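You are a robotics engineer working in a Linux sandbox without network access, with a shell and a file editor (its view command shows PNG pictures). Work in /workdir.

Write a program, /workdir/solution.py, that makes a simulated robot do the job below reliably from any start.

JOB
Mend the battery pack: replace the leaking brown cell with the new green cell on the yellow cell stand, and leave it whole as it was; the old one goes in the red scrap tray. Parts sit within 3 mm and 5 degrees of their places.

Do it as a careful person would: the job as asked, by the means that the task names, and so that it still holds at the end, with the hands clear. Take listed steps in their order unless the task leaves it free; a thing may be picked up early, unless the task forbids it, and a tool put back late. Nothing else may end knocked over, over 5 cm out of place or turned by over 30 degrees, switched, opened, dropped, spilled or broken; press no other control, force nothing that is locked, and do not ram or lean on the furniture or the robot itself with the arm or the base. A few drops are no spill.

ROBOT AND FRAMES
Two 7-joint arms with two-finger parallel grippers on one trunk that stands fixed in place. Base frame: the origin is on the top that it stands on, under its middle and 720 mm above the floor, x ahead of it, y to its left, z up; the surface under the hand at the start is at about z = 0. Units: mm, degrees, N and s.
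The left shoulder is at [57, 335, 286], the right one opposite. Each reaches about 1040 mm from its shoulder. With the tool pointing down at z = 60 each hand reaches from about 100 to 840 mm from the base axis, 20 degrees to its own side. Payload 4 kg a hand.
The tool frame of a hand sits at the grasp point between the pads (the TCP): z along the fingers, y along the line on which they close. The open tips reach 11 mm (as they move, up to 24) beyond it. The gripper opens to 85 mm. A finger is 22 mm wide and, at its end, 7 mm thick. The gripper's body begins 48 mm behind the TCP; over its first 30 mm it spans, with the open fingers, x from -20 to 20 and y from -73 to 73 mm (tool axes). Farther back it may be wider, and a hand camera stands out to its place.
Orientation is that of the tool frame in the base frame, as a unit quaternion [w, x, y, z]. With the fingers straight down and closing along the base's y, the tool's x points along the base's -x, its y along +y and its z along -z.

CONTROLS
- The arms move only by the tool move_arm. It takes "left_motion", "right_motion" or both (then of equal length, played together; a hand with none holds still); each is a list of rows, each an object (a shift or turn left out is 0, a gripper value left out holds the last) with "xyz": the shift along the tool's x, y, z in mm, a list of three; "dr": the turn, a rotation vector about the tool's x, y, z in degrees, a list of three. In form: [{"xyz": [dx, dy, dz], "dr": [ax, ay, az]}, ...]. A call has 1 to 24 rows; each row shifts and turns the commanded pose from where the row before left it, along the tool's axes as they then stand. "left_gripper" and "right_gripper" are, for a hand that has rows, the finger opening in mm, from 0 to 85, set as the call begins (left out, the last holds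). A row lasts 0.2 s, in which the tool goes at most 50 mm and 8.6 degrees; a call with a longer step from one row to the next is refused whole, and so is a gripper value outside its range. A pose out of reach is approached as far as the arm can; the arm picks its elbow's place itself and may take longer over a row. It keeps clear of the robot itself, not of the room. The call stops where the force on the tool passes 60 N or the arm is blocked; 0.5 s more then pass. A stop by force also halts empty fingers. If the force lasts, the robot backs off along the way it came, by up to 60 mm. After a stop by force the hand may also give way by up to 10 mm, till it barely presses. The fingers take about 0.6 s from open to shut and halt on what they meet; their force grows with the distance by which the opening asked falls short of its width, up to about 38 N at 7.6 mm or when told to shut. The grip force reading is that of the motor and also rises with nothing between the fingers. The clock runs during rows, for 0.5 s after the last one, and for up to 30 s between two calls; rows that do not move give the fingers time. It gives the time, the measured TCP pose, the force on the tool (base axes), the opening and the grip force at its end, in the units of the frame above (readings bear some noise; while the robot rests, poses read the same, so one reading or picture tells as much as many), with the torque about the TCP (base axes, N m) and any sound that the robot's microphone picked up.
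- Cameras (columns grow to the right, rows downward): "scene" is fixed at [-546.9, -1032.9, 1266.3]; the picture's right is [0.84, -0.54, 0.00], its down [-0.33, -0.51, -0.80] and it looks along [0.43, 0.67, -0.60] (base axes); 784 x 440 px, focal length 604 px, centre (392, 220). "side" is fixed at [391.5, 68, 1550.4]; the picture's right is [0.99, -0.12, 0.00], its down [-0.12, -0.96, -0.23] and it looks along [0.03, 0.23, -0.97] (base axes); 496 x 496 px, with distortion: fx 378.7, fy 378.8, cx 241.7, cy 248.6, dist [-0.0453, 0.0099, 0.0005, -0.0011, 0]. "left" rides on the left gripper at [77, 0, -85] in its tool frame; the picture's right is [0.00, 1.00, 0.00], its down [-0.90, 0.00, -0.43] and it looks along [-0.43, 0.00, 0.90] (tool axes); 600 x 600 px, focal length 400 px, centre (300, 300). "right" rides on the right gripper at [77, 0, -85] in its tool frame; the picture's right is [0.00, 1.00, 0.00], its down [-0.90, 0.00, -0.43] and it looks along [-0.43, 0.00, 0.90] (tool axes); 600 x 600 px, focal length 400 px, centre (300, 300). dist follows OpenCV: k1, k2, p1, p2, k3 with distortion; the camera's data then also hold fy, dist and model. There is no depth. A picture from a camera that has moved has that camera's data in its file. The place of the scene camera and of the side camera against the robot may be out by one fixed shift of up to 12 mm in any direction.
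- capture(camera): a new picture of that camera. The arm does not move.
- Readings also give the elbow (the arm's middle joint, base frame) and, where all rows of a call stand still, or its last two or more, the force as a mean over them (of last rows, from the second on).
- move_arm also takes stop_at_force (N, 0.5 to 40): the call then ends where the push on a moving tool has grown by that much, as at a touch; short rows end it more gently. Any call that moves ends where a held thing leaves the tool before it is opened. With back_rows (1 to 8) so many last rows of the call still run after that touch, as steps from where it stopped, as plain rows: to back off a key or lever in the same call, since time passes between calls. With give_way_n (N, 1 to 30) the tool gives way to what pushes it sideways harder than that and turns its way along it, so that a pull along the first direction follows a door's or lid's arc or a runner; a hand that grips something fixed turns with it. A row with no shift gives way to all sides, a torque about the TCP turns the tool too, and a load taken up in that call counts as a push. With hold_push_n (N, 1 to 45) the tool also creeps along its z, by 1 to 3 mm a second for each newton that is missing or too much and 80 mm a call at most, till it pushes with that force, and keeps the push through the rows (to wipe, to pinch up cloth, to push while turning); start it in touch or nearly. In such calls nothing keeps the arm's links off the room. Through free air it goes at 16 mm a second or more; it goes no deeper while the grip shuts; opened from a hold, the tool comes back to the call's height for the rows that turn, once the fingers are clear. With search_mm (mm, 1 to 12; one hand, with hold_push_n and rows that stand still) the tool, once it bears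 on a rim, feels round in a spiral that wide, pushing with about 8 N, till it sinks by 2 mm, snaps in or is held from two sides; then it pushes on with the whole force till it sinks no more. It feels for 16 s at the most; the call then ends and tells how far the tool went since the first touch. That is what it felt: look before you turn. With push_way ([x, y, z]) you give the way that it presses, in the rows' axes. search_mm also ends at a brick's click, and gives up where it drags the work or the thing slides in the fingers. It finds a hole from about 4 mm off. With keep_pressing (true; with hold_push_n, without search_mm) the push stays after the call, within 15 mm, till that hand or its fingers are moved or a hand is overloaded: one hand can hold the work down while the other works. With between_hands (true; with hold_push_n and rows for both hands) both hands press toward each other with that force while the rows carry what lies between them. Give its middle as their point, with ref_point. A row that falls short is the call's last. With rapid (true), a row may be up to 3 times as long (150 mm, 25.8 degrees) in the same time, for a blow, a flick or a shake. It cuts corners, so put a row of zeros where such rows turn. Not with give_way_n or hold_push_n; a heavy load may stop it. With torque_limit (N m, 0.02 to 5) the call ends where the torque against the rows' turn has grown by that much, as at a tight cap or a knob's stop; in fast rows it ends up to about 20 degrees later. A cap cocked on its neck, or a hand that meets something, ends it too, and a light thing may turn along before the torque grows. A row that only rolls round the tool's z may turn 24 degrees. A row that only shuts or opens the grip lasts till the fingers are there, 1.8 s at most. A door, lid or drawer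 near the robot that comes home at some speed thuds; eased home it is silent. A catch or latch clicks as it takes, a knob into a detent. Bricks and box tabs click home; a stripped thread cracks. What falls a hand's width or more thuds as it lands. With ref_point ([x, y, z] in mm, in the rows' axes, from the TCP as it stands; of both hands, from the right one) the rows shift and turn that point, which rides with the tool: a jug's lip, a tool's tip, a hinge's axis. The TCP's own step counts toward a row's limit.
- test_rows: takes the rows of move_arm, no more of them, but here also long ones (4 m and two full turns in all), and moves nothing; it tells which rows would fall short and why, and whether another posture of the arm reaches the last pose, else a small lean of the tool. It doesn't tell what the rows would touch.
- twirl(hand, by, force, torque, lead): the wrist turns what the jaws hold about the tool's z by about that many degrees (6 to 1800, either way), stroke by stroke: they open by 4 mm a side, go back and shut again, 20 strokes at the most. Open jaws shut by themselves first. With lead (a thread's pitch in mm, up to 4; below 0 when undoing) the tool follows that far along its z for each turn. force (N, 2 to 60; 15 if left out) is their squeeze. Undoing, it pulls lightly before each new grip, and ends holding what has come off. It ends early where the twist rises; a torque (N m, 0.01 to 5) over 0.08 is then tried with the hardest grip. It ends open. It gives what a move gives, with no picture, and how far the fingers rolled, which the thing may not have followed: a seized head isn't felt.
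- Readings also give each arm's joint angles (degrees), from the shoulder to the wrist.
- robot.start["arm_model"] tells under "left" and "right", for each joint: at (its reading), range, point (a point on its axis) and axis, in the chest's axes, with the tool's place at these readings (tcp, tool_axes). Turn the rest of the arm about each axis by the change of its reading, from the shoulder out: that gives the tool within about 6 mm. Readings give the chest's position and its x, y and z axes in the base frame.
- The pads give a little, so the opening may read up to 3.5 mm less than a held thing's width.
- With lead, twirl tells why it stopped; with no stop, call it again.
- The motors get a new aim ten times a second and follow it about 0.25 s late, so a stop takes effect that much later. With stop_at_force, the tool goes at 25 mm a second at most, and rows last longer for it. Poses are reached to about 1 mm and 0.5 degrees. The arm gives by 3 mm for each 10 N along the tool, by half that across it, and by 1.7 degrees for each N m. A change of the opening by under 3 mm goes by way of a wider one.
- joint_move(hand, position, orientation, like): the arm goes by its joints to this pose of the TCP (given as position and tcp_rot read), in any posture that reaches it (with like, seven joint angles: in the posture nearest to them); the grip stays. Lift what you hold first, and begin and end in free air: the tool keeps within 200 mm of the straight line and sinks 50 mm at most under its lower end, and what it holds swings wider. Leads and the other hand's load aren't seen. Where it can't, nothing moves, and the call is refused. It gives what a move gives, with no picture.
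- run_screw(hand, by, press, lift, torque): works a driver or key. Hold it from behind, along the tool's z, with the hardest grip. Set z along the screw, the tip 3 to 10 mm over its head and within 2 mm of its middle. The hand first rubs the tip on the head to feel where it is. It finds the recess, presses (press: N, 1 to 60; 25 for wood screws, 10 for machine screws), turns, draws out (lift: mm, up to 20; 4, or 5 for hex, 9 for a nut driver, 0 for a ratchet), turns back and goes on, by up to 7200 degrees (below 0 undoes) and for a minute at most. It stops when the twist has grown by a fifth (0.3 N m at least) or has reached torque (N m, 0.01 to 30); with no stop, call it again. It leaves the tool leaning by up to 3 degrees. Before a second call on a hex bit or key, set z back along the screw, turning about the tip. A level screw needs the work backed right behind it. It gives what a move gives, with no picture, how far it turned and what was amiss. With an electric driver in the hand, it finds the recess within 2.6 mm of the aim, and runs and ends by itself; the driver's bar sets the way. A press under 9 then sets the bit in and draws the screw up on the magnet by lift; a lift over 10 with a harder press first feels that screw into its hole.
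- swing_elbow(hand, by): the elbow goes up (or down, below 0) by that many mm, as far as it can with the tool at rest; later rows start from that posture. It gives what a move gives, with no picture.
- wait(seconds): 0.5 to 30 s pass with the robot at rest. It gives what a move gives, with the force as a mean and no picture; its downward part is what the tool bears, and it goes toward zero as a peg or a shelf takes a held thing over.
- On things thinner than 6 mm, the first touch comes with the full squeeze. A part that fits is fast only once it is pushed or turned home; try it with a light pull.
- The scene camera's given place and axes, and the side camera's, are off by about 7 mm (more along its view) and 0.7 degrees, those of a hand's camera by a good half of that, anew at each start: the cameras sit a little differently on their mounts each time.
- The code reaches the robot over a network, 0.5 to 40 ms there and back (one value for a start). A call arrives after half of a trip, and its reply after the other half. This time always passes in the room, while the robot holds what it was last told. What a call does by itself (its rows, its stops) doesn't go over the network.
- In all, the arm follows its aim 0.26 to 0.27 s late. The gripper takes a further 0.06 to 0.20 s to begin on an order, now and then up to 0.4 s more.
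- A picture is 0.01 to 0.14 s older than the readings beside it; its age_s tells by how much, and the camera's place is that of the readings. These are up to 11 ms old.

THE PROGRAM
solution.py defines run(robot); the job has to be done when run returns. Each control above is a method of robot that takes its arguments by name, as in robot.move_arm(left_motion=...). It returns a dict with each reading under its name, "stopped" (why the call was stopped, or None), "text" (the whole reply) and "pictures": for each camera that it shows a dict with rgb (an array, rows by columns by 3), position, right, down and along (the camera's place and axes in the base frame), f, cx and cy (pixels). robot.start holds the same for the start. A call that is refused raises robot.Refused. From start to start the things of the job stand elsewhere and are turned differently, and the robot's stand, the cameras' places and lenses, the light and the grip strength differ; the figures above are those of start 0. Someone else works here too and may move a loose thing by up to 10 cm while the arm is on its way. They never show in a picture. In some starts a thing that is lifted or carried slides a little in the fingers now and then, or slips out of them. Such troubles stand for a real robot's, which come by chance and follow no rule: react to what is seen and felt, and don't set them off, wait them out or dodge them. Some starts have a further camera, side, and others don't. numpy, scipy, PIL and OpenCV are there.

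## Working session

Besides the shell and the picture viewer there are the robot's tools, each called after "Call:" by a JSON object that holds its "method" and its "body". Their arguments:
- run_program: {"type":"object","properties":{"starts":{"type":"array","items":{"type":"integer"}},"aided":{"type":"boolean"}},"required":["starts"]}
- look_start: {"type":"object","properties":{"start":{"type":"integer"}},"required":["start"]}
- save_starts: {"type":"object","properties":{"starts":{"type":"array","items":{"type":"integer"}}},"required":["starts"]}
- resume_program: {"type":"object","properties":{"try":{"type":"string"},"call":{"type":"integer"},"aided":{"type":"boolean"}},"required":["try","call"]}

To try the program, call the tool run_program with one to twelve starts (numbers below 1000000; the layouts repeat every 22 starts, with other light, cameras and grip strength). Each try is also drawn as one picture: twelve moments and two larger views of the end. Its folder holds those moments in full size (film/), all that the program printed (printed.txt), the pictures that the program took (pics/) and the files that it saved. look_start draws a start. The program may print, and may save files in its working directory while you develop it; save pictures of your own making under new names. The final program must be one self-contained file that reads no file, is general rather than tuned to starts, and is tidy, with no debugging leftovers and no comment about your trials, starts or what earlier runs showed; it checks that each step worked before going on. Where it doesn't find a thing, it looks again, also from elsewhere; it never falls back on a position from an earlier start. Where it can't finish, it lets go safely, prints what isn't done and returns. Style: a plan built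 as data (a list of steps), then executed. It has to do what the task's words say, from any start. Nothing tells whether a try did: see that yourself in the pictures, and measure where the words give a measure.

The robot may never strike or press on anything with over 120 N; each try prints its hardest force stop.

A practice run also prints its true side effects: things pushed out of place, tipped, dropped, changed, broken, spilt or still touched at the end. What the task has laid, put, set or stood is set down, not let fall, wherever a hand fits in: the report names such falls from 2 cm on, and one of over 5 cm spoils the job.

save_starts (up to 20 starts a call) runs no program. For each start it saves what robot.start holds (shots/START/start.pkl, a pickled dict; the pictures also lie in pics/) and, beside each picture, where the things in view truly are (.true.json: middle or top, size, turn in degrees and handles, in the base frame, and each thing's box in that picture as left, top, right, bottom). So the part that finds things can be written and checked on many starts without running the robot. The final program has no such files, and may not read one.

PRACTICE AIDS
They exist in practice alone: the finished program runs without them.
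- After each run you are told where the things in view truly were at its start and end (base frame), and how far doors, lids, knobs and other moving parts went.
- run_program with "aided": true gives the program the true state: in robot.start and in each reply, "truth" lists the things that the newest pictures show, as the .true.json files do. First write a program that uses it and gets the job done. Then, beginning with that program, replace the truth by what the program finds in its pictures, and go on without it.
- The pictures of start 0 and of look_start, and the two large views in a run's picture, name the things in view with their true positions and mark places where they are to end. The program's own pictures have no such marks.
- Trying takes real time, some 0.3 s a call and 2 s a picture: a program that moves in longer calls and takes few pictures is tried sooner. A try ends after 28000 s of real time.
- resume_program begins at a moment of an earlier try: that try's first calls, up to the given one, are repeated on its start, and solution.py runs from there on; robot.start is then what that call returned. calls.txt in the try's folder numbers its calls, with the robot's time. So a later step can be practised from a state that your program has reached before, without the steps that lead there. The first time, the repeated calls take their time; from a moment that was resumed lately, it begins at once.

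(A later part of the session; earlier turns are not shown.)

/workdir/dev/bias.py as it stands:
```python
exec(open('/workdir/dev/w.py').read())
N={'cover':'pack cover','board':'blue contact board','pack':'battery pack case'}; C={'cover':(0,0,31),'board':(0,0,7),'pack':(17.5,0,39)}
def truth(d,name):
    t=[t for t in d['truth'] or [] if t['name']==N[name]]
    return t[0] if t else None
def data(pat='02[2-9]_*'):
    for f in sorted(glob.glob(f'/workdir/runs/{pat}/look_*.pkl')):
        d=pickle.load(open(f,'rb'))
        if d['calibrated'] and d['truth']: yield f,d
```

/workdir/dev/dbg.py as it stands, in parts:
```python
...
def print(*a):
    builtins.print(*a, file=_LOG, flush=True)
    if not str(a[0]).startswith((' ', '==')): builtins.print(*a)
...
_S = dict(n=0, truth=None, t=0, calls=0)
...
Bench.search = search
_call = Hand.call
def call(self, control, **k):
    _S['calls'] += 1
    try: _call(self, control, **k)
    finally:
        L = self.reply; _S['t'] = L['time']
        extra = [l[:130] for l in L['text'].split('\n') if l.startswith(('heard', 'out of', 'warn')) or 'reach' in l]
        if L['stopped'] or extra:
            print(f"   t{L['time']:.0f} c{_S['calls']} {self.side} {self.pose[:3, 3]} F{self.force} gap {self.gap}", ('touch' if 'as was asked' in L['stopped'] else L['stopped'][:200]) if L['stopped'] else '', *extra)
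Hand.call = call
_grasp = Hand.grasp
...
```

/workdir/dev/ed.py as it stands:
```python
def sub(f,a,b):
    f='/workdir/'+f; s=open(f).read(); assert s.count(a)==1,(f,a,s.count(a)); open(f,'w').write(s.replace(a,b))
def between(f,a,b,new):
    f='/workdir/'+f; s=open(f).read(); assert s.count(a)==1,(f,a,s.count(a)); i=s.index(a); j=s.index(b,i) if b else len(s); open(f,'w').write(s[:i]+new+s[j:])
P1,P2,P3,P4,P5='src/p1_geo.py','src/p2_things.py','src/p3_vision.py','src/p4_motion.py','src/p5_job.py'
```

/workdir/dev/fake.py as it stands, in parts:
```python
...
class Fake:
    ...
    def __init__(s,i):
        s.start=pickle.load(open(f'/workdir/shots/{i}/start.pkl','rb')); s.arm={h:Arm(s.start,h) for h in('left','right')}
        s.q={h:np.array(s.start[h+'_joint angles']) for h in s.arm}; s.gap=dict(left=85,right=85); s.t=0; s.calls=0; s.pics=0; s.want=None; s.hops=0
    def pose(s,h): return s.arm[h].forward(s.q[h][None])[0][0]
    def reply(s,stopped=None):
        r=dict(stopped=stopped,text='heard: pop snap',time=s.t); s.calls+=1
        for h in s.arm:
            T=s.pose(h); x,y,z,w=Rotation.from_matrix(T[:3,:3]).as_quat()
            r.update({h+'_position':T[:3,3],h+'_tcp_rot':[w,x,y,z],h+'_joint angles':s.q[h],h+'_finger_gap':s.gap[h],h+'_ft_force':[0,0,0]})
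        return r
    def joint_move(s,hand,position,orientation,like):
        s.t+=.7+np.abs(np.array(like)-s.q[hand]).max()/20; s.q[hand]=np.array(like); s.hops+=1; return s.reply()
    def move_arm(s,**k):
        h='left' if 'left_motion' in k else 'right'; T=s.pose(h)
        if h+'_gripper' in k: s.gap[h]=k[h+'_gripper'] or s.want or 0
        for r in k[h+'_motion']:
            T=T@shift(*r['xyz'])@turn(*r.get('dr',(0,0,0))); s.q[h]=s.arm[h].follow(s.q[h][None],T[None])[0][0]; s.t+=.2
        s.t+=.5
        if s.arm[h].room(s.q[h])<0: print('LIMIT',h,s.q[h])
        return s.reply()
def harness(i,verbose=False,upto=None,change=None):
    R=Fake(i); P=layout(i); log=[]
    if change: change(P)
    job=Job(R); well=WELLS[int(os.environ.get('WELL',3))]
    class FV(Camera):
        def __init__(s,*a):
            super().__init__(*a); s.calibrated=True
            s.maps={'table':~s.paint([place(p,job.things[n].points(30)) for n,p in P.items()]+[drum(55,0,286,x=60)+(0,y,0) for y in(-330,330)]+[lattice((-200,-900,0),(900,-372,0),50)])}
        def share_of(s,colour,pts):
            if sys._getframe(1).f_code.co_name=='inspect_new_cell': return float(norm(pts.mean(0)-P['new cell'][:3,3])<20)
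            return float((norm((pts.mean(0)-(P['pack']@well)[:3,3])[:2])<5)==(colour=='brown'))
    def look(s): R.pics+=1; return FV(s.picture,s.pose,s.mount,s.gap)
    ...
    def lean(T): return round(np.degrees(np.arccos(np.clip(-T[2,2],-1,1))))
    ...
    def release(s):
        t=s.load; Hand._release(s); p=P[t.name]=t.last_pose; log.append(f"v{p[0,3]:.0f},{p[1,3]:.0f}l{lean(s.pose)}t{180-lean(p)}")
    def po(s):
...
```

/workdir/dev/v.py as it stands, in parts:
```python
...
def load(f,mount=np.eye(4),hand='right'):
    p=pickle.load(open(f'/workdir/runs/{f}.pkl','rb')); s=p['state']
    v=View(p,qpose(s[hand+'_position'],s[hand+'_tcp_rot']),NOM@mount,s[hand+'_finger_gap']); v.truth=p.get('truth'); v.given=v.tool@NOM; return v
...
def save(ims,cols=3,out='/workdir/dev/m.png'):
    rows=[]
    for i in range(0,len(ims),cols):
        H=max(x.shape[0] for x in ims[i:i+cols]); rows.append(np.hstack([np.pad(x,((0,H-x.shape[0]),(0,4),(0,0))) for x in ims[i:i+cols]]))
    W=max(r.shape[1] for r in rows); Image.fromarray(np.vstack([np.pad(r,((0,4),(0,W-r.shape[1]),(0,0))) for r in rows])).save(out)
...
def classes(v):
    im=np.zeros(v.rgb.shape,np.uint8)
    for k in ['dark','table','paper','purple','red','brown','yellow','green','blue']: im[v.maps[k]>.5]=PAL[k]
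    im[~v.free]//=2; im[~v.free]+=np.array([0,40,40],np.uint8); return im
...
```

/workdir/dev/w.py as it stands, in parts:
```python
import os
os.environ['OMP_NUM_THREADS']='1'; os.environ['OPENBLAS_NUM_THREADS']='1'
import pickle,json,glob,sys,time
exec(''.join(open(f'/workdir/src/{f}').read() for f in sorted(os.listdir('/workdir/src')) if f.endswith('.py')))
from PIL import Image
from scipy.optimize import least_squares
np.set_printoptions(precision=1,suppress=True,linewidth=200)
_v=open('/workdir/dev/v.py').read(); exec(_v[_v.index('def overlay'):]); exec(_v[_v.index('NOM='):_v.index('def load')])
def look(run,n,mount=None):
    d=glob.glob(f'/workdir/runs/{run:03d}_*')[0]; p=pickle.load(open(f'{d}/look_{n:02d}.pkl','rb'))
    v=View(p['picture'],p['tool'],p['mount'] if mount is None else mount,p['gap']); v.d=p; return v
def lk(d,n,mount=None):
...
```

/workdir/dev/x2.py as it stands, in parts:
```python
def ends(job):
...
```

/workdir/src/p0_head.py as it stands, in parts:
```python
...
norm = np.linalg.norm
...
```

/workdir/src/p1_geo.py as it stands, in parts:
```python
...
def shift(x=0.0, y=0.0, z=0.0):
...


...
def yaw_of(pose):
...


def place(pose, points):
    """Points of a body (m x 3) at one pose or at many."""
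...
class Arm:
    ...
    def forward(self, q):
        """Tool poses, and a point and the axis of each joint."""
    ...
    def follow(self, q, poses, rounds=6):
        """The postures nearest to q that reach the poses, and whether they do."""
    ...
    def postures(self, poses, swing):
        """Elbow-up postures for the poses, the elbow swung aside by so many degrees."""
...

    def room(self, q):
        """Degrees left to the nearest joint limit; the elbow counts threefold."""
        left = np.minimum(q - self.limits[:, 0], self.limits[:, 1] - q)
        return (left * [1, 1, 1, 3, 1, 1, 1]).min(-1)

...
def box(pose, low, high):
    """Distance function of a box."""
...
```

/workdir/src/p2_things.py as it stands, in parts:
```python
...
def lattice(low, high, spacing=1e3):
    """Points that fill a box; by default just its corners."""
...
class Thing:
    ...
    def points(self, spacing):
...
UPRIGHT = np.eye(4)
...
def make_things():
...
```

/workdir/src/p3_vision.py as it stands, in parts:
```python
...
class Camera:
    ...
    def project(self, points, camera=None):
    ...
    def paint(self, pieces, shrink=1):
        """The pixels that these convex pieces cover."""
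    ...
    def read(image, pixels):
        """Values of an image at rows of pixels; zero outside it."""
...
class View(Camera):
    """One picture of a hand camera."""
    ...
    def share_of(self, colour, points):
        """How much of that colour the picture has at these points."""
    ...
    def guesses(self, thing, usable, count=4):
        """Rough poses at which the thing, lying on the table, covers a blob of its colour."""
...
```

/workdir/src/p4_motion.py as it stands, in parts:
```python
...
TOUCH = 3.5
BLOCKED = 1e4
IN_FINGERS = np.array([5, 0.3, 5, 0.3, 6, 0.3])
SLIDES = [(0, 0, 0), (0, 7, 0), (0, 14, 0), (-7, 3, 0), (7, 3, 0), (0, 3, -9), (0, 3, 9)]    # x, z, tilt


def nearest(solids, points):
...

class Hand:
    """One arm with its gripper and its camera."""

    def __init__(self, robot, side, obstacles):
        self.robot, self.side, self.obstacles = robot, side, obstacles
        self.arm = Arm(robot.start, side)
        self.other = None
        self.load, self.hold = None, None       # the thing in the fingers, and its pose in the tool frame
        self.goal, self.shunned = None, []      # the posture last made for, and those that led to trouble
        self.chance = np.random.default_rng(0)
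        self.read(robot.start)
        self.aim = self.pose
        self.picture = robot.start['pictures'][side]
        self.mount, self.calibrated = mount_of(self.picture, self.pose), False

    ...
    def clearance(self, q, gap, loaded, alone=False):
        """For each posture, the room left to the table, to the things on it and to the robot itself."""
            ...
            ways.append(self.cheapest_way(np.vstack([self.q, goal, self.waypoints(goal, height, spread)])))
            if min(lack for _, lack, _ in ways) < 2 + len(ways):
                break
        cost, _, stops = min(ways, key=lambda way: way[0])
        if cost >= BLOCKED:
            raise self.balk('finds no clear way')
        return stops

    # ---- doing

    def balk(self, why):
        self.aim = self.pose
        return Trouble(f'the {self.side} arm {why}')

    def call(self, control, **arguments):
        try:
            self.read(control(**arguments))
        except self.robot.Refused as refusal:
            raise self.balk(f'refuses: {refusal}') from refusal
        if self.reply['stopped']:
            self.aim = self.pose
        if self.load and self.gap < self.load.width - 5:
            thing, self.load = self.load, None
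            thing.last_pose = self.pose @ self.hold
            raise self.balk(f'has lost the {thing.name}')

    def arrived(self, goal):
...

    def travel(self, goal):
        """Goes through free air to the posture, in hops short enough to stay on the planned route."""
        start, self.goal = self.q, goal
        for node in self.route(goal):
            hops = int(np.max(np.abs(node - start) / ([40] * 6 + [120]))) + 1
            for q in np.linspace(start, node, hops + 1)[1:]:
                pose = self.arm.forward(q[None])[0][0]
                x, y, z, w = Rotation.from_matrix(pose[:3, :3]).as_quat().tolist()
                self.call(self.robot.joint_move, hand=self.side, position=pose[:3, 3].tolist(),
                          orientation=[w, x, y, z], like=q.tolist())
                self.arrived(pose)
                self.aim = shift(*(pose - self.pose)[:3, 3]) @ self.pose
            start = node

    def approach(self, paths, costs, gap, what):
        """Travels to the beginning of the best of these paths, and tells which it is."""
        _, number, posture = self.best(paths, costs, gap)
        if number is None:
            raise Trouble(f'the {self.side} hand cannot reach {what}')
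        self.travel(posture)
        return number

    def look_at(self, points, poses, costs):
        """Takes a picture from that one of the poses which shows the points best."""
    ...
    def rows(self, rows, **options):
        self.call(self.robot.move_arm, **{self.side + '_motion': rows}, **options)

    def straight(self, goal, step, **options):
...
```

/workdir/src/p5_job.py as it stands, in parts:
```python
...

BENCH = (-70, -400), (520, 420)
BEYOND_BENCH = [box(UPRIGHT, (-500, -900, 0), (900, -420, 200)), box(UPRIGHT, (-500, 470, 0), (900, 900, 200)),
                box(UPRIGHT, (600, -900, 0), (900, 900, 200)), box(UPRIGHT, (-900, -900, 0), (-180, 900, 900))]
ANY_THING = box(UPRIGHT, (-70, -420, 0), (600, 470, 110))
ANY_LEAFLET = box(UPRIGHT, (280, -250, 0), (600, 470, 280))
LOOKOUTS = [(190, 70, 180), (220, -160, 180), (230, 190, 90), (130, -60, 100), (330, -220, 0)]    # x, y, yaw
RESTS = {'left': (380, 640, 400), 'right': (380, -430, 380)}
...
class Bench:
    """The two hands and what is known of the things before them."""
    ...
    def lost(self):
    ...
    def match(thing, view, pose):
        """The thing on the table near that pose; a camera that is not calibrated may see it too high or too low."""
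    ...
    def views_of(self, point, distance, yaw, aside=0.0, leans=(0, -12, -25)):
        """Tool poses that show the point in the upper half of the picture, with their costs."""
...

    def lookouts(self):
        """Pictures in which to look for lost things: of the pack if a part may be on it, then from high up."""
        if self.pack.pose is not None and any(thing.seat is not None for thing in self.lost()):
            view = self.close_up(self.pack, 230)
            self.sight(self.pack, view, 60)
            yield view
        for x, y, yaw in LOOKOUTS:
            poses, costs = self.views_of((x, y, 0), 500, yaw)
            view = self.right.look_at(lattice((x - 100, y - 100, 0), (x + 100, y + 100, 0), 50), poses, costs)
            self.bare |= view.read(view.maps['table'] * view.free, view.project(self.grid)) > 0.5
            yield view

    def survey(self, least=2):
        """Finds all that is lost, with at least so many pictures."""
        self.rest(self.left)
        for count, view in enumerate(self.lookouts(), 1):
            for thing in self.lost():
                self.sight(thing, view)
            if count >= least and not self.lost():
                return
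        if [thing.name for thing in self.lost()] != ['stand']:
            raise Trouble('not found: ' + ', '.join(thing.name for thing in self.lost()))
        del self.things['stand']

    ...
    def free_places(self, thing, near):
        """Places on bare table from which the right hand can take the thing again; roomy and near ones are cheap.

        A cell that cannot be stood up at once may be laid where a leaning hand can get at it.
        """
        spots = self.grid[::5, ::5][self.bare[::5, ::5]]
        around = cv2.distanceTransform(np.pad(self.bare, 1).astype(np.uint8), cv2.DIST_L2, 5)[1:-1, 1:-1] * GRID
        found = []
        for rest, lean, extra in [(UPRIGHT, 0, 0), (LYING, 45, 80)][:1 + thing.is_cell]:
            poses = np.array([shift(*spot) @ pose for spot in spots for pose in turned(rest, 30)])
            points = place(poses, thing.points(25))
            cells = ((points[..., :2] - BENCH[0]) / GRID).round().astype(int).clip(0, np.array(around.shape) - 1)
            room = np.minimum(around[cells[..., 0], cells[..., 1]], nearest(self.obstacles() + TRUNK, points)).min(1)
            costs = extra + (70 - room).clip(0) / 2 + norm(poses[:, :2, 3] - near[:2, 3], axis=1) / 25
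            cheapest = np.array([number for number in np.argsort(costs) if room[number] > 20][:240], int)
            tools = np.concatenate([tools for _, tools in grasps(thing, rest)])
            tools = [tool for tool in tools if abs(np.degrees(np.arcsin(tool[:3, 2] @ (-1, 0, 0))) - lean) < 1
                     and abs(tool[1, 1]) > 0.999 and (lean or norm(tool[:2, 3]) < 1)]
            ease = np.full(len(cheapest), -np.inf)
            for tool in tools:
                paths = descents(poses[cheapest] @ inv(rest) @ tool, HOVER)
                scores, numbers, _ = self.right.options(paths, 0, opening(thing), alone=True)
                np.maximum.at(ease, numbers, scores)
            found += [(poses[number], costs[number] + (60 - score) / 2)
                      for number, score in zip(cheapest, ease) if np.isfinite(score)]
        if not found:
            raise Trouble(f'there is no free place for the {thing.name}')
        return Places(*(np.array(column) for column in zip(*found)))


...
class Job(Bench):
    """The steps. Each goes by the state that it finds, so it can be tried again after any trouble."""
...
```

View /workdir/dev/m.png

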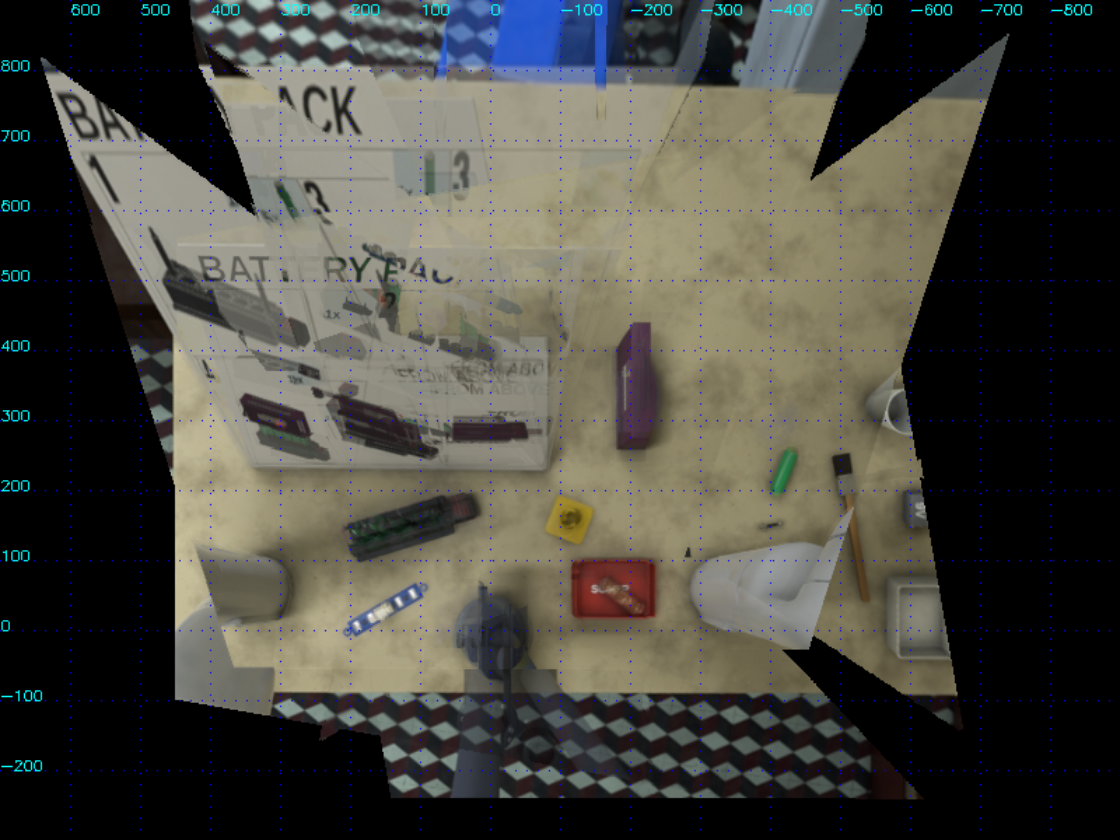

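```bash
cd /workdir && cp -r src dev/old/src2 && cat > dev/t.py <<'E'
exec(open('/workdir/dev/ed.py').read())
between(P4,"    def room(self, q):","    # ---- doing","""    def room(self, q):
        return np.min(self.clearance(q, self.gap, True), 0)

""")
sub(P4,"class Hand:",'''def exposure(points):
    """How bad a fall from these points would be: from high up, or near the edges of the bench."""
    inside = np.minimum(points[..., :2] - BENCH[0], BENCH[1] - points[..., :2]).min(-1)
    return (points[..., 2] - 90).clip(0) / 25 + (170 - inside).clip(0) / 50


class Roadmap:
    """Postures between a hand's present one and its goal. The legs between them are checked as they are needed."""

    def __init__(self, hand, goal):
        self.hand, self.nodes, self.prices = hand, np.array([hand.q, goal]), np.full((2, 2), np.nan)
        self.ends, self.end_room = self.places(self.nodes), hand.room(self.nodes)

    def places(self, q):
        return self.hand.arm.forward(q)[0][:, :3, 3]

    def tolls(self, q):
        """What a unit of way costs at these postures."""
        if not self.hand.load:
            return np.ones(len(q))
        return 1 + exposure(place(self.hand.arm.forward(q)[0] @ self.hand.hold, self.hand.load.points(1e3)).mean(1))

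    def grow(self, height, spread, count=40):
        """Adds clear postures that are scattered over the direct way, up to that high above it."""
        hand, chance = self.hand, self.hand.chance
        shares = np.linspace(-0.3, 1.3, count)[:, None].clip(0, 1)
        q = self.nodes[0] + (self.nodes[1] - self.nodes[0]) * shares
        poses = hand.arm.forward(q)[0]
        poses[::2, :3, 3] = self.ends[0] + (self.ends[1] - self.ends[0]) * shares[::2]
        poses[:, :3, 3] += chance.uniform((-spread, -spread, 0), (spread, spread, height), (count, 3))
        poses[:, :3, :3] = Rotation.from_rotvec(chance.normal(0, spread / 600, (count, 3))).as_matrix() @ poses[:, :3, :3]
        q, reached = hand.arm.follow(q + chance.normal(0, spread / 8, q.shape), poses, 8)
        self.nodes = np.vstack([self.nodes, q[reached & (hand.arm.room(q) > 3) & (hand.room(q) > 8)]])
        self.prices = np.pad(self.prices, (0, len(self.nodes) - len(self.prices)), constant_values=np.nan)

    def price(self, a, b, length):
        """The price of a leg. 20 mm of room are wanted all along; near the ends, what the ends have will do."""
        if self.hand.was_refused(a, b):
            return BLOCKED
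        q = np.linspace(a, b, int(norm(a - b) / 2.5) + 3)
        away = norm(self.places(q)[:, None] - self.ends, axis=2)
        wanted = np.minimum(20, (self.end_room - 1 + away / 5).min(1))
        lack = (wanted - self.hand.room(q)).clip(0)
        return BLOCKED if (lack > wanted.clip(0) * 0.7 + 1).any() else 1 + length * self.tolls(q).mean() + lack.max()

    def cheapest(self, among, stretch):
        """The price and the stops of the best way over these nodes. A stretch above 0 has short legs tried first."""
        nodes, pairs = self.nodes[among], np.ix_(among, among)
        places, tolls, prices = self.places(nodes), self.tolls(nodes), self.prices[pairs]
        lengths = np.abs(nodes[:, None] - nodes).max(2) / 20 + norm(places[:, None] - places, axis=2) / 100
        hopes = 1 + lengths * (tolls[:, None] + tolls) / 2 * (1 + stretch * lengths)
        for rounds_left in range(40, -1, -1):
            legs = np.where(np.isnan(prices), hopes if rounds_left else BLOCKED, prices)
            totals, before = dijkstra(legs, indices=0, return_predecessors=True)
            path = [1]
            while path[0] != 0:
                path.insert(0, before[path[0]])
            unchecked = [(a, b) for a, b in zip(path, path[1:]) if np.isnan(prices[a, b])]
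            if not unchecked or not rounds_left:
                break
            for a, b in unchecked:
                prices[a, b] = self.price(nodes[a], nodes[b], lengths[a, b])
        self.prices[pairs] = prices
        return totals[1], among[path], hopes[0, 1] / (1 + stretch * lengths[0, 1])

    def route(self):
        """Postures by way of which the arm gets to the goal, or None."""
        for count, (height, spread) in enumerate(SCATTERS):
            self.grow(height, spread)
            price, stops, least = self.cheapest(np.arange(len(self.nodes)), 0.1 * bool(count))
            if price < BLOCKED:
                price, stops, _ = self.cheapest(np.r_[0, 1, stops[1:-1]], 0)
            if price < (least + 2) * (1.15 + 0.15 * count):
                break
        return self.nodes[stops[1:]] if price < BLOCKED else None


class Hand:''')
sub(P4,"BLOCKED = 1e4\n","""BLOCKED = 1e4
BENCH = np.array([(-85, -500), (750, 440)])
SCATTERS = [(50, 30), (60, 90), (120, 50), (100, 150), (220, 80), (350, 100), (150, 120), (300, 200), (80, 40), (400, 150)]
""")
between(P4,"    def travel(self, goal):","    def approach(",'''    def was_refused(self, a, b):
        """Whether the way from one posture to another leads by a posture to which the arm would not go."""
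        q = np.linspace(a, b, 30)[3:]
        return any(norm(q - posture, axis=1).min() < 10 for posture in self.refused)

    def hop(self, q):
        """Goes by the joints to a posture nearby. Tells whether the arm would."""
        pose = self.arm.forward(q[None])[0][0]
        x, y, z, w = Rotation.from_matrix(pose[:3, :3]).as_quat().tolist()
        try:
            self.note(self.robot.joint_move(hand=self.side, position=pose[:3, 3].tolist(), orientation=[w, x, y, z],
                                            like=q.tolist()))
        except self.robot.Refused:
            self.refused.append(q)
            return False
        self.arrived(pose)
        self.aim = shift(*(pose - self.pose)[:3, 3]) @ self.pose
        return True

    def travel(self, goal):
        """Goes through free air to the posture, in hops short enough to stay on the planned route."""
        self.goal, self.refused = goal, []
        while len(self.refused) < 4:
            stops = Roadmap(self, goal).route()
            if stops is None:
                break
            hops = [np.linspace(a, b, int(np.max(np.abs(b - a) / ([40] * 6 + [120]))) + 2)[1:]
                    for a, b in zip([self.q, *stops], stops)]
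            if all(self.hop(q) for q in np.vstack(hops)):
                return
        raise self.balk('finds no clear way')

''')
between(P4,"    def call(self, control","        if self.reply['stopped']:\n            self.aim = self.pose\n        if self.load",'''    def note(self, reply):
        """Takes in the reply to a move, and sees that the load is still there."""
        self.read(reply)
''')
sub(P4,"""        self.call(self.robot.move_arm, **{self.side + '_motion': rows}, **options)
""","""        try:
            self.note(self.robot.move_arm(**{self.side + '_motion': rows}, **options))
        except self.robot.Refused as refusal:
            raise self.balk(f'refuses: {refusal}') from refusal
""")
sub(P4,"        self.chance = np","        self.refused = []\n        self.chance = np")
between(P5,"BENCH = (-70","ANY_THING",'''BEYOND_BENCH = [box(UPRIGHT, (-500, -900, 0), (900, -500, 70)), box(UPRIGHT, (-500, -900, 0), (900, -590, 200)),
                box(UPRIGHT, (-500, 500, 0), (900, 900, 200)), box(UPRIGHT, (-900, -900, 0), (-180, 900, 900))]
''')
sub(P5,"(-70, -420, 0), (600, 470, 110)","(*BENCH[0], 0), (*BENCH[1], 110)")
sub(P5,"(330, -220, 0)]    # x, y, yaw","(330, -220, 0), (250, -400, 0), (560, -300, 0)]")
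sub(P5,"LOOKOUTS = [","LOOKOUTS = [    # x, y, yaw\n    ")
between(P5,"    def lookouts(self):","    def survey(",'''    def overview(self, x, y, yaw, distance):
        poses, costs = self.views_of((x, y, 0), distance, yaw)
        view = self.right.look_at(lattice((x - 100, y - 100, 0), (x + 100, y + 100, 0), 50), poses, costs)
        self.bare |= view.read(view.maps['table'] * view.free, view.project(self.grid)) > 0.5
        return view

    def lookouts(self):
        """Pictures in which to look for lost things: of the places where they last were, then of the whole bench."""
        for thing in self.lost():
            if thing.last_pose is not None:
                yield self.overview(*thing.last_pose[:2, 3], yaw_of(self.right.pose), 350)
        for x, y, yaw in LOOKOUTS:
            yield self.overview(x, y, yaw, 500)

''')
sub(P5,"costs = extra + (70 - room).clip(0) / 2 +","costs = extra + (70 - room).clip(0) / 2 + 4 * exposure(poses[:, :3, 3]) +")
sub(P5,"cheapest = np.array([number for number in np.argsort(costs)","cheapest = np.array([number for number in np.argsort(costs)")
sub('dev/dbg.py',"""_call = Hand.call
def call(self, control, **k):
    _S['calls'] += 1
    try: _call(self, control, **k)""","""_hop = Hand.hop
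def hop(self, q):
    q0 = self.q; ok = _hop(self, q)
    if not ok: print('   REFUSED', q0, q, self.arm.forward(q[None])[0][0][:3, 3], np.min(self.clearance(np.linspace(q0, q, 10), self.gap, True), 1))
    return ok
Hand.hop = hop
_call = Hand.note
def call(self, reply):
    _S['calls'] += 1
    try: _call(self, reply)""")
sub('dev/dbg.py',"Hand.call = call","Hand.note = call")
sub('dev/fake.py',"        s.t+=.7+np.abs","""        if s.job and getattr(s.job,hand).load:
            H=getattr(s.job,hand); s.top=max(s.top,place(s.arm[hand].forward(np.linspace(s.q[hand],like,8))[0]@H.hold,H.load.points(1e3))[...,2].min(1).max())
        s.t+=.7+np.abs""")
sub('dev/fake.py',"s.hops=0","s.hops=0; s.top=0; s.job=None")
sub('dev/fake.py',"job=Job(R);","job=R.job=Job(R);")
sub('dev/fake.py','''t{180-lean(p)}")''','''t{180-lean(p)}h{R.top:.0f}"); R.top=0''')
E
python dev/t.py; python dev/fake.py 9 10 & python dev/fake.py 16 12; wait
```

```text
9 cpu19 sim292 c149 p28 hold32 l^cover:12 v315,-250l12t0h100 r^board:0 v140,75l0t0h114 r^old:13 v36,-198l49t62h115 r^new:0 v170,155l0t0h102 r^board:0 v152,170l0t0h102 r^cover:0 v152,170l0t0h102 r^cover:0 v152,170l0t0h0
16 cpu21 sim273 c147 p28 hold32 l^cover:24 v340,-175l24t0h95 r^board:0 v165,25l0t0h114 r^old:13 v36,-198l49t62h102 r^new:0 v95,158l0t0h102 r^board:0 v118,160l0t0h102 r^cover:0 v118,160l0t0h102 r^cover:0 v118,160l0t0h0
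10 cpu28 sim314 c160 p29 hold32 !!take the cover off: the left arm finds no clear way hold56 l^cover:36 v315,-250l36t0h110 r^board:0 v165,100l0t0h114 r^old:13 v36,-198l49t62h117 r^new:0 v112,174l0t0h102 r^board:12 v126,192l12t0h132 r^cover:0 v126,192l0t0h130 r^cover:0 v126,192l0t0h0
12 cpu72 sim360 c187 p34 hold32 l^cover:12 v315,-200l12t0h101 r^board:0 !!take the contact board off: the right arm finds no clear way !!take the contact board off: the right arm finds no clear way !!take the contact board off: the right arm finds no clear way v40,150l0t0h164 r^old:13 v36,-198l49t62h102 r^new:20 v481,-222l20t90h95 r^new:35 v565,-175l55t0h82 r^new:0 !!fit the new cell: the right arm finds no clear way !!fit the new cell: the right arm finds no clear way !!fit the new cell: the right arm finds no clear way v152,105l0t0h204 r^board:0 v145,127l0t0h102 r^cover:0 v145,127l0t0h114 r^cover:0 v145,127l0t0h0
```

```bash
cd /workdir && cat > dev/rt.py <<'E'
import sys; a=sys.argv[1:]; sys.argv=sys.argv[:1]; __name__='x'
exec(open('/workdir/dev/fake.py').read())
import builtins
_r=Roadmap.route; _c=Roadmap.cheapest
def c(s,among,st):
    r=_c(s,among,st)
    s.L.append(f'{len(among)}:{min(r[0],999):.0f}({(s.prices>=BLOCKED).sum()}/{np.isfinite(s.prices).sum()})'); s.least=r[2]; return r
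def r(s):
    s.L=[]; t=time.time(); o=_r(s)
    if len(s.L)>5 or o is None:
        builtins.print(s.hand.side,s.hand.load and s.hand.load.name,s.nodes[0],s.nodes[1],s.ends.ravel(),s.end_room,f'least {s.least:.0f} {time.time()-t:.1f}s',*s.L)
        if o is not None: builtins.print(np.c_[o,s.places(o)])
    return o
Roadmap.route=r; Roadmap.cheapest=c
for i in a: harness(int(i))
E
python dev/rt.py 12 | cut -c1-330
```

```text
right None [  92.   32.    0.  101.   16.   49. -103.] [ 31.  34. -28. 140.  49. -14.  95.] [106. 121. 129. 174.  33.  77.] [13.  7.] least 12 1.0s 29:25(42/67) 3:25(42/67) 52:19(72/130) 4:19(72/130) 85:17(74/136) 5:16(75/138)
[[ 70.  21. -15. 114.  20.  38. -27. 158.  82. 158.]
 [ 54.  15. -16. 141.  36.  -1.  38. 170.  13. 125.]
 [ 31.  34. -28. 140.  49. -14.  95. 174.  33.  77.]]
left None [ 59.  53.  -0.  62. -11.  72. 125.] [-44.  18.   0.  67.  -0.  94. 134.] [ 317. -200.  104.  380.  640.  400.] [ 26. 129.] least 15 1.5s 31:999(40/69) 52:999(80/120) 80:999(121/179) 102:999(162/231) 130:27(200/284) 5:18(200/285)
[[  49.   50.   -2.   38.  -20.  101.  118.  355. -188.  284.]
 [ -44.   18.    0.   67.   -0.   94.  134.  380.  640.  400.]]
right board [79. 31.  0. 97. -0. 52. 28.] [ 14.  36.  -0. 106.  -0.  39.  46.] [ 145.  127.  143.  490. -225.   73.] [35. 44.] least 13 4.3s 25:999(40/55) 49:999(80/116) 76:999(122/170) 96:999(163/218) 123:999(206/272) 151:999(246/322) 174:999(288/377) 197:999(328/431) 222:999(368/495) 245:999(430/574)
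right board [79. 27.  0. 93. -0. 60. 28.] [ 18.  41.  -0.  93.  -0.  46. -18.] [ 145.  127.  193.  540. -175.   73.] [53. 44.] least 22 4.6s 27:999(40/59) 48:999(80/119) 73:999(120/170) 92:999(160/221) 123:999(200/277) 150:999(241/334) 177:999(282/397) 199:999(323/456) 224:999(364/515) 248:999(404/564)
right board [79. 27.  0. 93. -0. 60. 28.] [ 13.  38.  -0. 101.  -0.  42. 107.] [ 145.  127.  193.  515. -225.   73.] [53. 44.] least 24 5.0s 26:999(40/59) 49:999(80/133) 71:999(120/197) 92:999(160/252) 122:999(200/311) 153:999(240/363) 180:999(280/416) 205:999(320/464) 229:999(360/522) 255:999(400/587)
right new cell [ 58.  25.   0. 138. -44.  29. -35.] [20. 42.  0. 97. 15. 58. 30.] [ 101.  -67.   73.  464. -252.   73.] [31. 33.] least 8 1.2s 26:999(40/60) 41:19(75/121) 4:19(76/122) 69:16(97/152) 5:16(98/153) 91:16(98/153) 5:16(98/153) 120:16(105/162) 5:16(105/162)
[[  33.   19.    2.  133.  -23.   45.   -6.  197. -145.  119.]
 [  25.   26.    7.  116.  -19.   57.    9.  307. -164.  125.]
 [  21.   32.   -1.  106.    8.   56.   26.  412. -228.  113.]
 [  20.   42.    0.   97.   15.   58.   30.  464. -252.   73.]]
right new cell [-17.  35.  -0. 131. -82.  34. -25.] [ 33.  43.   0. 138. -33. -56.  -1.] [ 454. -270.   73.  546. -175.  100.] [44. 38.] least 7 1.0s 32:25(39/63) 4:25(39/63) 54:16(73/113) 4:16(73/113) 87:9(77/121) 4:9(78/122)
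[[  -9.   22.   -7.  131.  -66.   19.  -38.  459. -244.  121.]
 [  28.   33.   -1.  135.  -48.  -36.   -1.  527. -220.  108.]
 [  33.   43.    0.  138.  -33.  -56.   -1.  546. -175.  100.]]
right new cell [ 17.  41.   0.  86.  -0.  54. -17.] [73. 30.  0. 94. -0. 56. 34.] [ 565. -175.  108.  200.  120.  165.] [44. 39.] least 15 3.7s 22:999(40/56) 48:999(80/109) 72:999(120/157) 97:999(160/209) 125:999(200/264) 151:999(240/311) 174:999(280/366) 197:999(320/418) 219:999(360/475) 238:999(400/529)
right new cell [ 17.  35.   0.  79.  -0.  67. -17.] [ 64.  27. -31. 104.  17.  53.   4.] [ 565. -175.  198.   85.   85.  165.] [69. 44.] least 28 3.2s 30:999(40/63) 54:999(80/113) 84:999(120/165) 107:999(160/215) 140:999(200/263) 169:999(240/310) 199:999(280/357) 216:999(320/404) 246:999(360/453) 267:999(400/498)
right new cell [ 17.  35.   0.  79.  -0.  67. -17.] [  75.   33.    0.   89.   -0.   58. -148.] [ 565. -175.  198.  191.  148.  165.] [69. 39.] least 40 4.8s 26:999(40/58) 51:999(82/136) 79:999(122/201) 97:999(162/250) 125:999(203/304) 146:999(243/353) 170:999(287/410) 190:999(329/460) 215:999(369/517) 237:999(410/570)
right new cell [ 17.  35.   0.  79.  -0.  67. -17.] [106.  26.  31. 104. -17.  54.  39.] [ 565. -175.  198.  104.   90.  165.] [69. 39.] least 35 1.8s 30:999(40/60) 58:999(80/115) 88:999(120/169) 108:999(160/220) 142:69(170/235) 5:68(173/239) 168:68(174/241) 4:68(174/241)
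[[  39.   25.   15.   86.   -5.   90.    3.  372. -147.  266.]
 [  88.   13.   33.  112.    4.   62.    8.  261.  -75.  219.]
 [ 106.   26.   31.  104.  -17.   54.   39.  104.   90.  165.]]
right cover [ 27.  18.   0. 132.  -0.  29. -27.] [  72.   38.    0.   80.   -0.   62. -145.] [ 315. -200.  102.  222.  182.  159.] [44. 11.] least 20 1.4s 22:999(40/57) 36:39(49/72) 5:39(50/73) 56:39(50/73) 5:39(50/73) 73:36(64/94) 6:36(65/95) 96:36(65/95) 6:36(65/95)
[[  61.    9.    6.  141.   15.   27.  -63.  233. -151.  124.]
 [  52.   20.   -3.  115.   -4.   63.  -94.  200.  -92.  168.]
 [  50.   17.  -12.  119.  -16.   41.  -92.  172.   19.  165.]
 [  67.   23.   -7.  104.   -0.   49. -130.  177.   92.  177.]
 [  72.   38.    0.   80.   -0.   62. -145.  222.  182.  159.]]
12 cpu68 sim360 c187 p34 hold32 l^cover:12 v315,-200l12t0h101 r^board:0 !!take the contact board off: the right arm finds no clear way !!take the contact board off: the right arm finds no clear way !!take the contact board off: the right arm finds no clear way v40,150l0t0h164 r^old:13 v36,-198l49t62h102 r^new:20 v481,-222l20t90h
```

```bash
cd /workdir && cat > dev/t.py <<'E'
exec(open('/workdir/dev/ed.py').read())
between(P4,"    def price(self, a, b, length):","class Hand:",'''    def price(self, a, b, length):
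        """The price of a leg. 20 mm of room are wanted all along; near the ends, what the ends have will do."""
        if self.hand.was_refused(a, b):
            return BLOCKED
        q = np.linspace(a, b, int(norm(a - b) / 2.5) + 3)
        away = norm(self.places(q)[:, None] - self.ends, axis=2)
        wanted = np.minimum(20, (self.end_room - 1 + away / 5).min(1))
        lack = (wanted - self.hand.room(q)).clip(0)
        return BLOCKED if (lack > wanted.clip(0) * 0.7 + 1).any() else 1 + length * self.tolls(q).mean() + lack.max()

    def lengths(self, nodes):
        places = self.places(nodes)
        return np.abs(nodes[:, None] - nodes).max(2) / 20 + norm(places[:, None] - places, axis=2) / 100

    def cheapest(self, among, neighbours=8):
        """The price and the stops of the best way over these nodes, each leg leading to one of the nearest."""
        nodes, pairs = self.nodes[among], np.ix_(among, among)
        lengths, tolls, prices = self.lengths(nodes), self.tolls(nodes), self.prices[pairs]
        near = lengths.argsort(1).argsort(1) <= neighbours
        hopes = np.where(near | near.T, 1 + lengths * (tolls[:, None] + tolls) / 2, BLOCKED)
        while True:
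            totals, before = dijkstra(np.where(np.isnan(prices), hopes, prices), indices=0, return_predecessors=True)
            path = [1]
            while path[0] != 0:
                path.insert(0, before[path[0]])
            unchecked = [(a, b) for a, b in zip(path, path[1:]) if np.isnan(prices[a, b])]
            if not unchecked or totals[1] >= BLOCKED:
                self.prices[pairs] = prices
                return totals[1], among[path]
            for a, b in unchecked:
                prices[a, b] = prices[b, a] = self.price(nodes[a], nodes[b], lengths[a, b])

    def route(self):
        """Postures by way of which the arm gets to the goal, or None. The longer it seeks, the less choosy it gets."""
        least = 3 + self.lengths(self.nodes)[0, 1] * self.tolls(self.nodes).mean()
        best = self.cheapest(np.arange(2))
        for count, (height, spread) in enumerate(SCATTERS):
            if best[0] < least * (1.1 + 0.15 * count):
                break
            self.grow(height, spread)
            stops = self.cheapest(np.arange(len(self.nodes)))[1]
            best = min(best, self.cheapest(np.r_[0, 1, stops[1:-1]], len(stops)), key=lambda way: way[0])
        return self.nodes[best[1][1:]] if best[0] < BLOCKED else None


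''')
sub(P5,"spots = self.grid[::5, ::5][self.bare[::5, ::5]]","spots = self.grid[::5, ::5][(self.bare & (self.grid[..., 0] < 400))[::5, ::5]]")
sub('dev/rt.py',"def c(s,among,st):\n    r=_c(s,among,st)","def c(s,among,*st):\n    r=_c(s,among,*st)")
sub('dev/rt.py',"s.least=r[2];","s.least=s.lengths(s.nodes[:2])[0,1]*s.tolls(s.nodes[:2]).mean();")
sub('dev/rt.py',"len(s.L)>5","len(s.L)>9")
E
python dev/t.py; python dev/rt.py 12 16| cut -c1-430 > dev/f1.txt & python dev/rt.py 10 4 | cut -c1-430 > dev/f2.txt; wait; cat dev/f1.txt dev/f2.txt
```

```text
right new cell [ 12.  15.   0. 136.  -0.  29. -42.] [73. 30.  0. 94. -0. 56. 34.] [ 315. -275.  108.  200.  120.  165.] [41. 39.] least 15 0.3s 2:999(2/2) 33:999(22/42) 2:999(22/42) 63:999(24/50) 2:999(24/50) 94:34(26/68) 7:32(40/90) 112:32(40/90) 5:32(40/90) 145:32(40/90) 5:32(40/90)
[[  18.   10.    2.  131.    2.   35.  -41.  342. -252.  148.]
 [  59.    4.    7.  134.   -1.   37.  -40.  224. -112.  165.]
 [  61.   21.   -5.  110.   -2.   48.   14.  214.   33.  164.]
 [  73.   30.    0.   94.   -0.   56.   34.  200.  120.  165.]]
12 cpu20 sim351 c187 p34 hold32 l^cover:12 v315,-200l12t0h96 r^board:0 v40,150l0t0h114 r^old:13 v36,-198l49t62h101 r^new:20 v381,-272l20t90h90 r^new:45 v315,-275l45t0h45 r^new:0 v152,105l0t0h104 r^board:0 v145,127l0t0h102 r^cover:0 v145,127l0t0h113 r^cover:0 v145,127l0t0h0
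right None [ 91.  58. -36.  75.  48.  88. -26.] [-17.   3.   0.  90.  -0.  87. -12.] [  23.  150.   82.  380. -430.  380.] [  0. 180.] least 13 0.6s 2:999(2/2) 29:999(34/60) 2:999(34/60) 52:999(48/82) 2:999(48/82) 77:999(66/106) 2:999(66/106) 95:36(70/138) 9:34(94/174) 118:30(96/182) 7:30(100/188) 131:24(102/198) 7:23(112/214)
[[  89.   53.  -37.   83.   45.   81.  -28.    9.  129.   92.]
 [  63.   34.  -57.   87.   32.   70.  -40.    1.  155.  248.]
 [  56.   18.  -38.   89.   20.   89.  -25.  153.   20.  317.]
 [  35.   14.  -30.  104.   15.   89.  -27.  235. -153.  282.]
 [ -17.    3.    0.   90.   -0.   87.  -12.  380. -430.  380.]]
16 cpu15 sim272 c145 p28 hold32 l^cover:24 v340,-175l24t0h93 r^board:0 v165,25l0t0h114 r^old:13 v36,-198l49t62h110 r^new:0 v95,158l0t0h102 r^board:0 v118,160l0t0h102 r^cover:0 v118,160l0t0h102 r^cover:0 v118,160l0t0h0
left None [ -23.   19.   33.   68.  -10.   95. -126.] [109.  33. -28. 143.  58.  48.  87.] [380. 640. 400.  63. 120.  77.] [8. 5.] least 18 0.9s 2:999(2/2) 9:999(20/30) 2:999(20/30) 18:999(30/46) 2:999(30/46) 26:999(38/66) 2:999(38/66) 33:999(44/88) 2:999(44/88) 38:999(54/116) 2:999(54/116) 39:999(54/116) 2:999(54/116) 49:999(54/116) 2:999(54/116) 56:999(56/128) 2:999(56/128) 65:999(76/224) 2:999(76/224) 68:999(80/238) 2:999(8
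left None [ 52.  73. -16.  28. -15.  99. 122.] [-44.  18.   0.  67.  -0.  94. 134.] [ 287. -250.  104.  380.  640.  400.] [ 26. 129.] least 14 0.6s 2:999(2/2) 36:999(30/72) 2:999(30/72) 61:999(34/84) 2:999(34/84) 84:999(46/108) 2:999(46/108) 106:35(50/124) 8:32(78/160) 122:32(80/170) 5:32(80/170) 135:28(80/190) 8:20(88/204)
[[  57.   37.   -5.   53.  -19.  101.   99.  221. -158.  340.]
 [ -44.   18.    0.   67.   -0.   94.  134.  380.  640.  400.]]
10 cpu17 sim310 c158 p29 hold32 !!take the cover off: the left arm finds no clear way hold56 l^cover:36 v315,-250l36t0h96 r^board:0 v165,100l0t0h114 r^old:13 v36,-198l49t62h111 r^new:0 v112,174l0t0h102 r^board:12 v126,192l12t0h132 r^cover:0 v126,192l0t0h102 r^cover:0 v126,192l0t0h0
4 cpu17 sim318 c150 p28 hold56 l^cover:36 v340,-175l36t0h96 r^board:12 v65,125l12t0h114 r^old:25 v119,-28l37t62h92 r^new:13 v121,211l13t0h102 r^board:12 v99,217l12t0h102 r^cover:0 v99,217l0t0h102 r^cover:0 v99,217l0t0h0
```

```bash
cd /workdir && cat > dev/t.py <<'E'
exec(open('/workdir/dev/bias.py').read())
T=make_things(); cell=T['old cell']; ims=[]
for f,d in data('02[23]_*'):
    tr=d['poses']['tray']
    if tr is None or d['fitted']['old cell']: continue
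    v=View(d['picture'],d['tool'],d['mount'],d['gap'])
    pts=place(tr,lattice((-48,-33,12),(48,33,12),2)); vis=v.read(v.free,v.project(pts)[None]).mean()
    if vis<.9 or norm(v.pose[:3,3]-tr[:3,3])>300: continue
    out=[]
    if not d['load']:
        raw=v.maps['brown']
        for k in (1,9,15,21):
            v.maps['brown']=cv2.morphologyEx(raw,cv2.MORPH_CLOSE,cv2.getStructuringElement(cv2.MORPH_ELLIPSE,(k,k)))
            ms=[Bench.match(cell,v,p) for p in v.guesses(cell,v.free&v.paint([place(tr,T['tray'].points(1e3))]))]
            out.append([round(m.share,2) for m in ms][:2])
        v.maps['brown']=raw
    print(f[14:-4],d['load'],round(float(v.share_of('brown',pts)),3),out)
    if '36/look_17' in f or '35/look_17' in f: ims+=[v.rgb.astype(np.uint8),classes(v)]
save(ims,2)
E
python dev/t.py | sed 's/np.float64//g'
```

```text
022_start1/look_17 None 0.098 [[(0.51), (0.5)], [(0.53), (0.55)], [(0.65), (0.64)], [(0.67), (0.68)]]
022_start4/look_16 old cell 0.0 []
022_start4/look_17 None 0.107 [[(0.65), (0.71)], [(0.68), (0.65)], [(0.75), (0.75)], [(0.77), (0.74)]]
022_start4/look_26 cover 0.111 []
022_start7/look_16 old cell 0.0 []
022_start7/look_17 None 0.109 [[(0.7), (0.69)], [(0.69), (0.74)], [(0.87), (0.84)], [(0.85), (0.83)]]
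022_start8/look_17 old cell 0.0 []
022_start8/look_18 None 0.116 [[(0.57), (0.47)], [(0.67), (0.67)], [(0.69), (0.66)], [(0.7), (0.75)]]
023_start24/look_16 old cell 0.0 []
023_start24/look_17 None 0.116 [[(0.6), (0.61)], [(0.74), (0.73)], [(0.78), (0.78)], [(0.79), (0.73)]]
023_start28/look_16 old cell 0.0 []
023_start28/look_17 None 0.126 [[(0.73), (0.72)], [(0.78), (0.76)], [(0.78), (0.79)], [(0.83), (0.81)]]
023_start31/look_16 old cell 0.0 []
023_start31/look_17 None 0.114 [[(0.7), (0.59)], [(0.71), (0.62)], [(0.76), (0.72)], [(0.62), (0.7)]]
023_start32/look_17 old cell 0.0 []
023_start32/look_18 None 0.109 [[(0.65), (0.62)], [(0.71), (0.72)], [(0.73), (0.65)], [(0.73), (0.78)]]
023_start34/look_16 old cell 0.0 []
023_start34/look_17 None 0.11 [[(0.52), (0.59)], [(0.63), (0.65)], [(0.68), (0.72)], [(0.68), (0.69)]]
023_start34/look_18 None 0.116 [[(0.27), (0.39)], [(0.52), (0.54)], [(0.42), (0.53)], [(0.56), (0.41)]]
023_start35/look_16 old cell 0.0 []
023_start35/look_17 None 0.101 [[(0.62), (0.64)], [(0.62), (0.62)], [(0.69), (0.66)], [(0.64), (0.61)]]
023_start36/look_17 None 0.107 [[(0.61), (0.58)], [(0.65), (0.64)], [(0.76), (0.76)], [(0.76), (0.76)]]
023_start36/look_20 None 0.108 [[(0.56), (0.59)], [(0.65), (0.65)], [(0.7), (0.66)], [(0.75), (0.72)]]
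023_start36/look_22 None 0.118 [[(0.45), (0.44)], [(0.59), (0.61)], [(0.65), (0.64)], [(0.7), (0.65)]]
```

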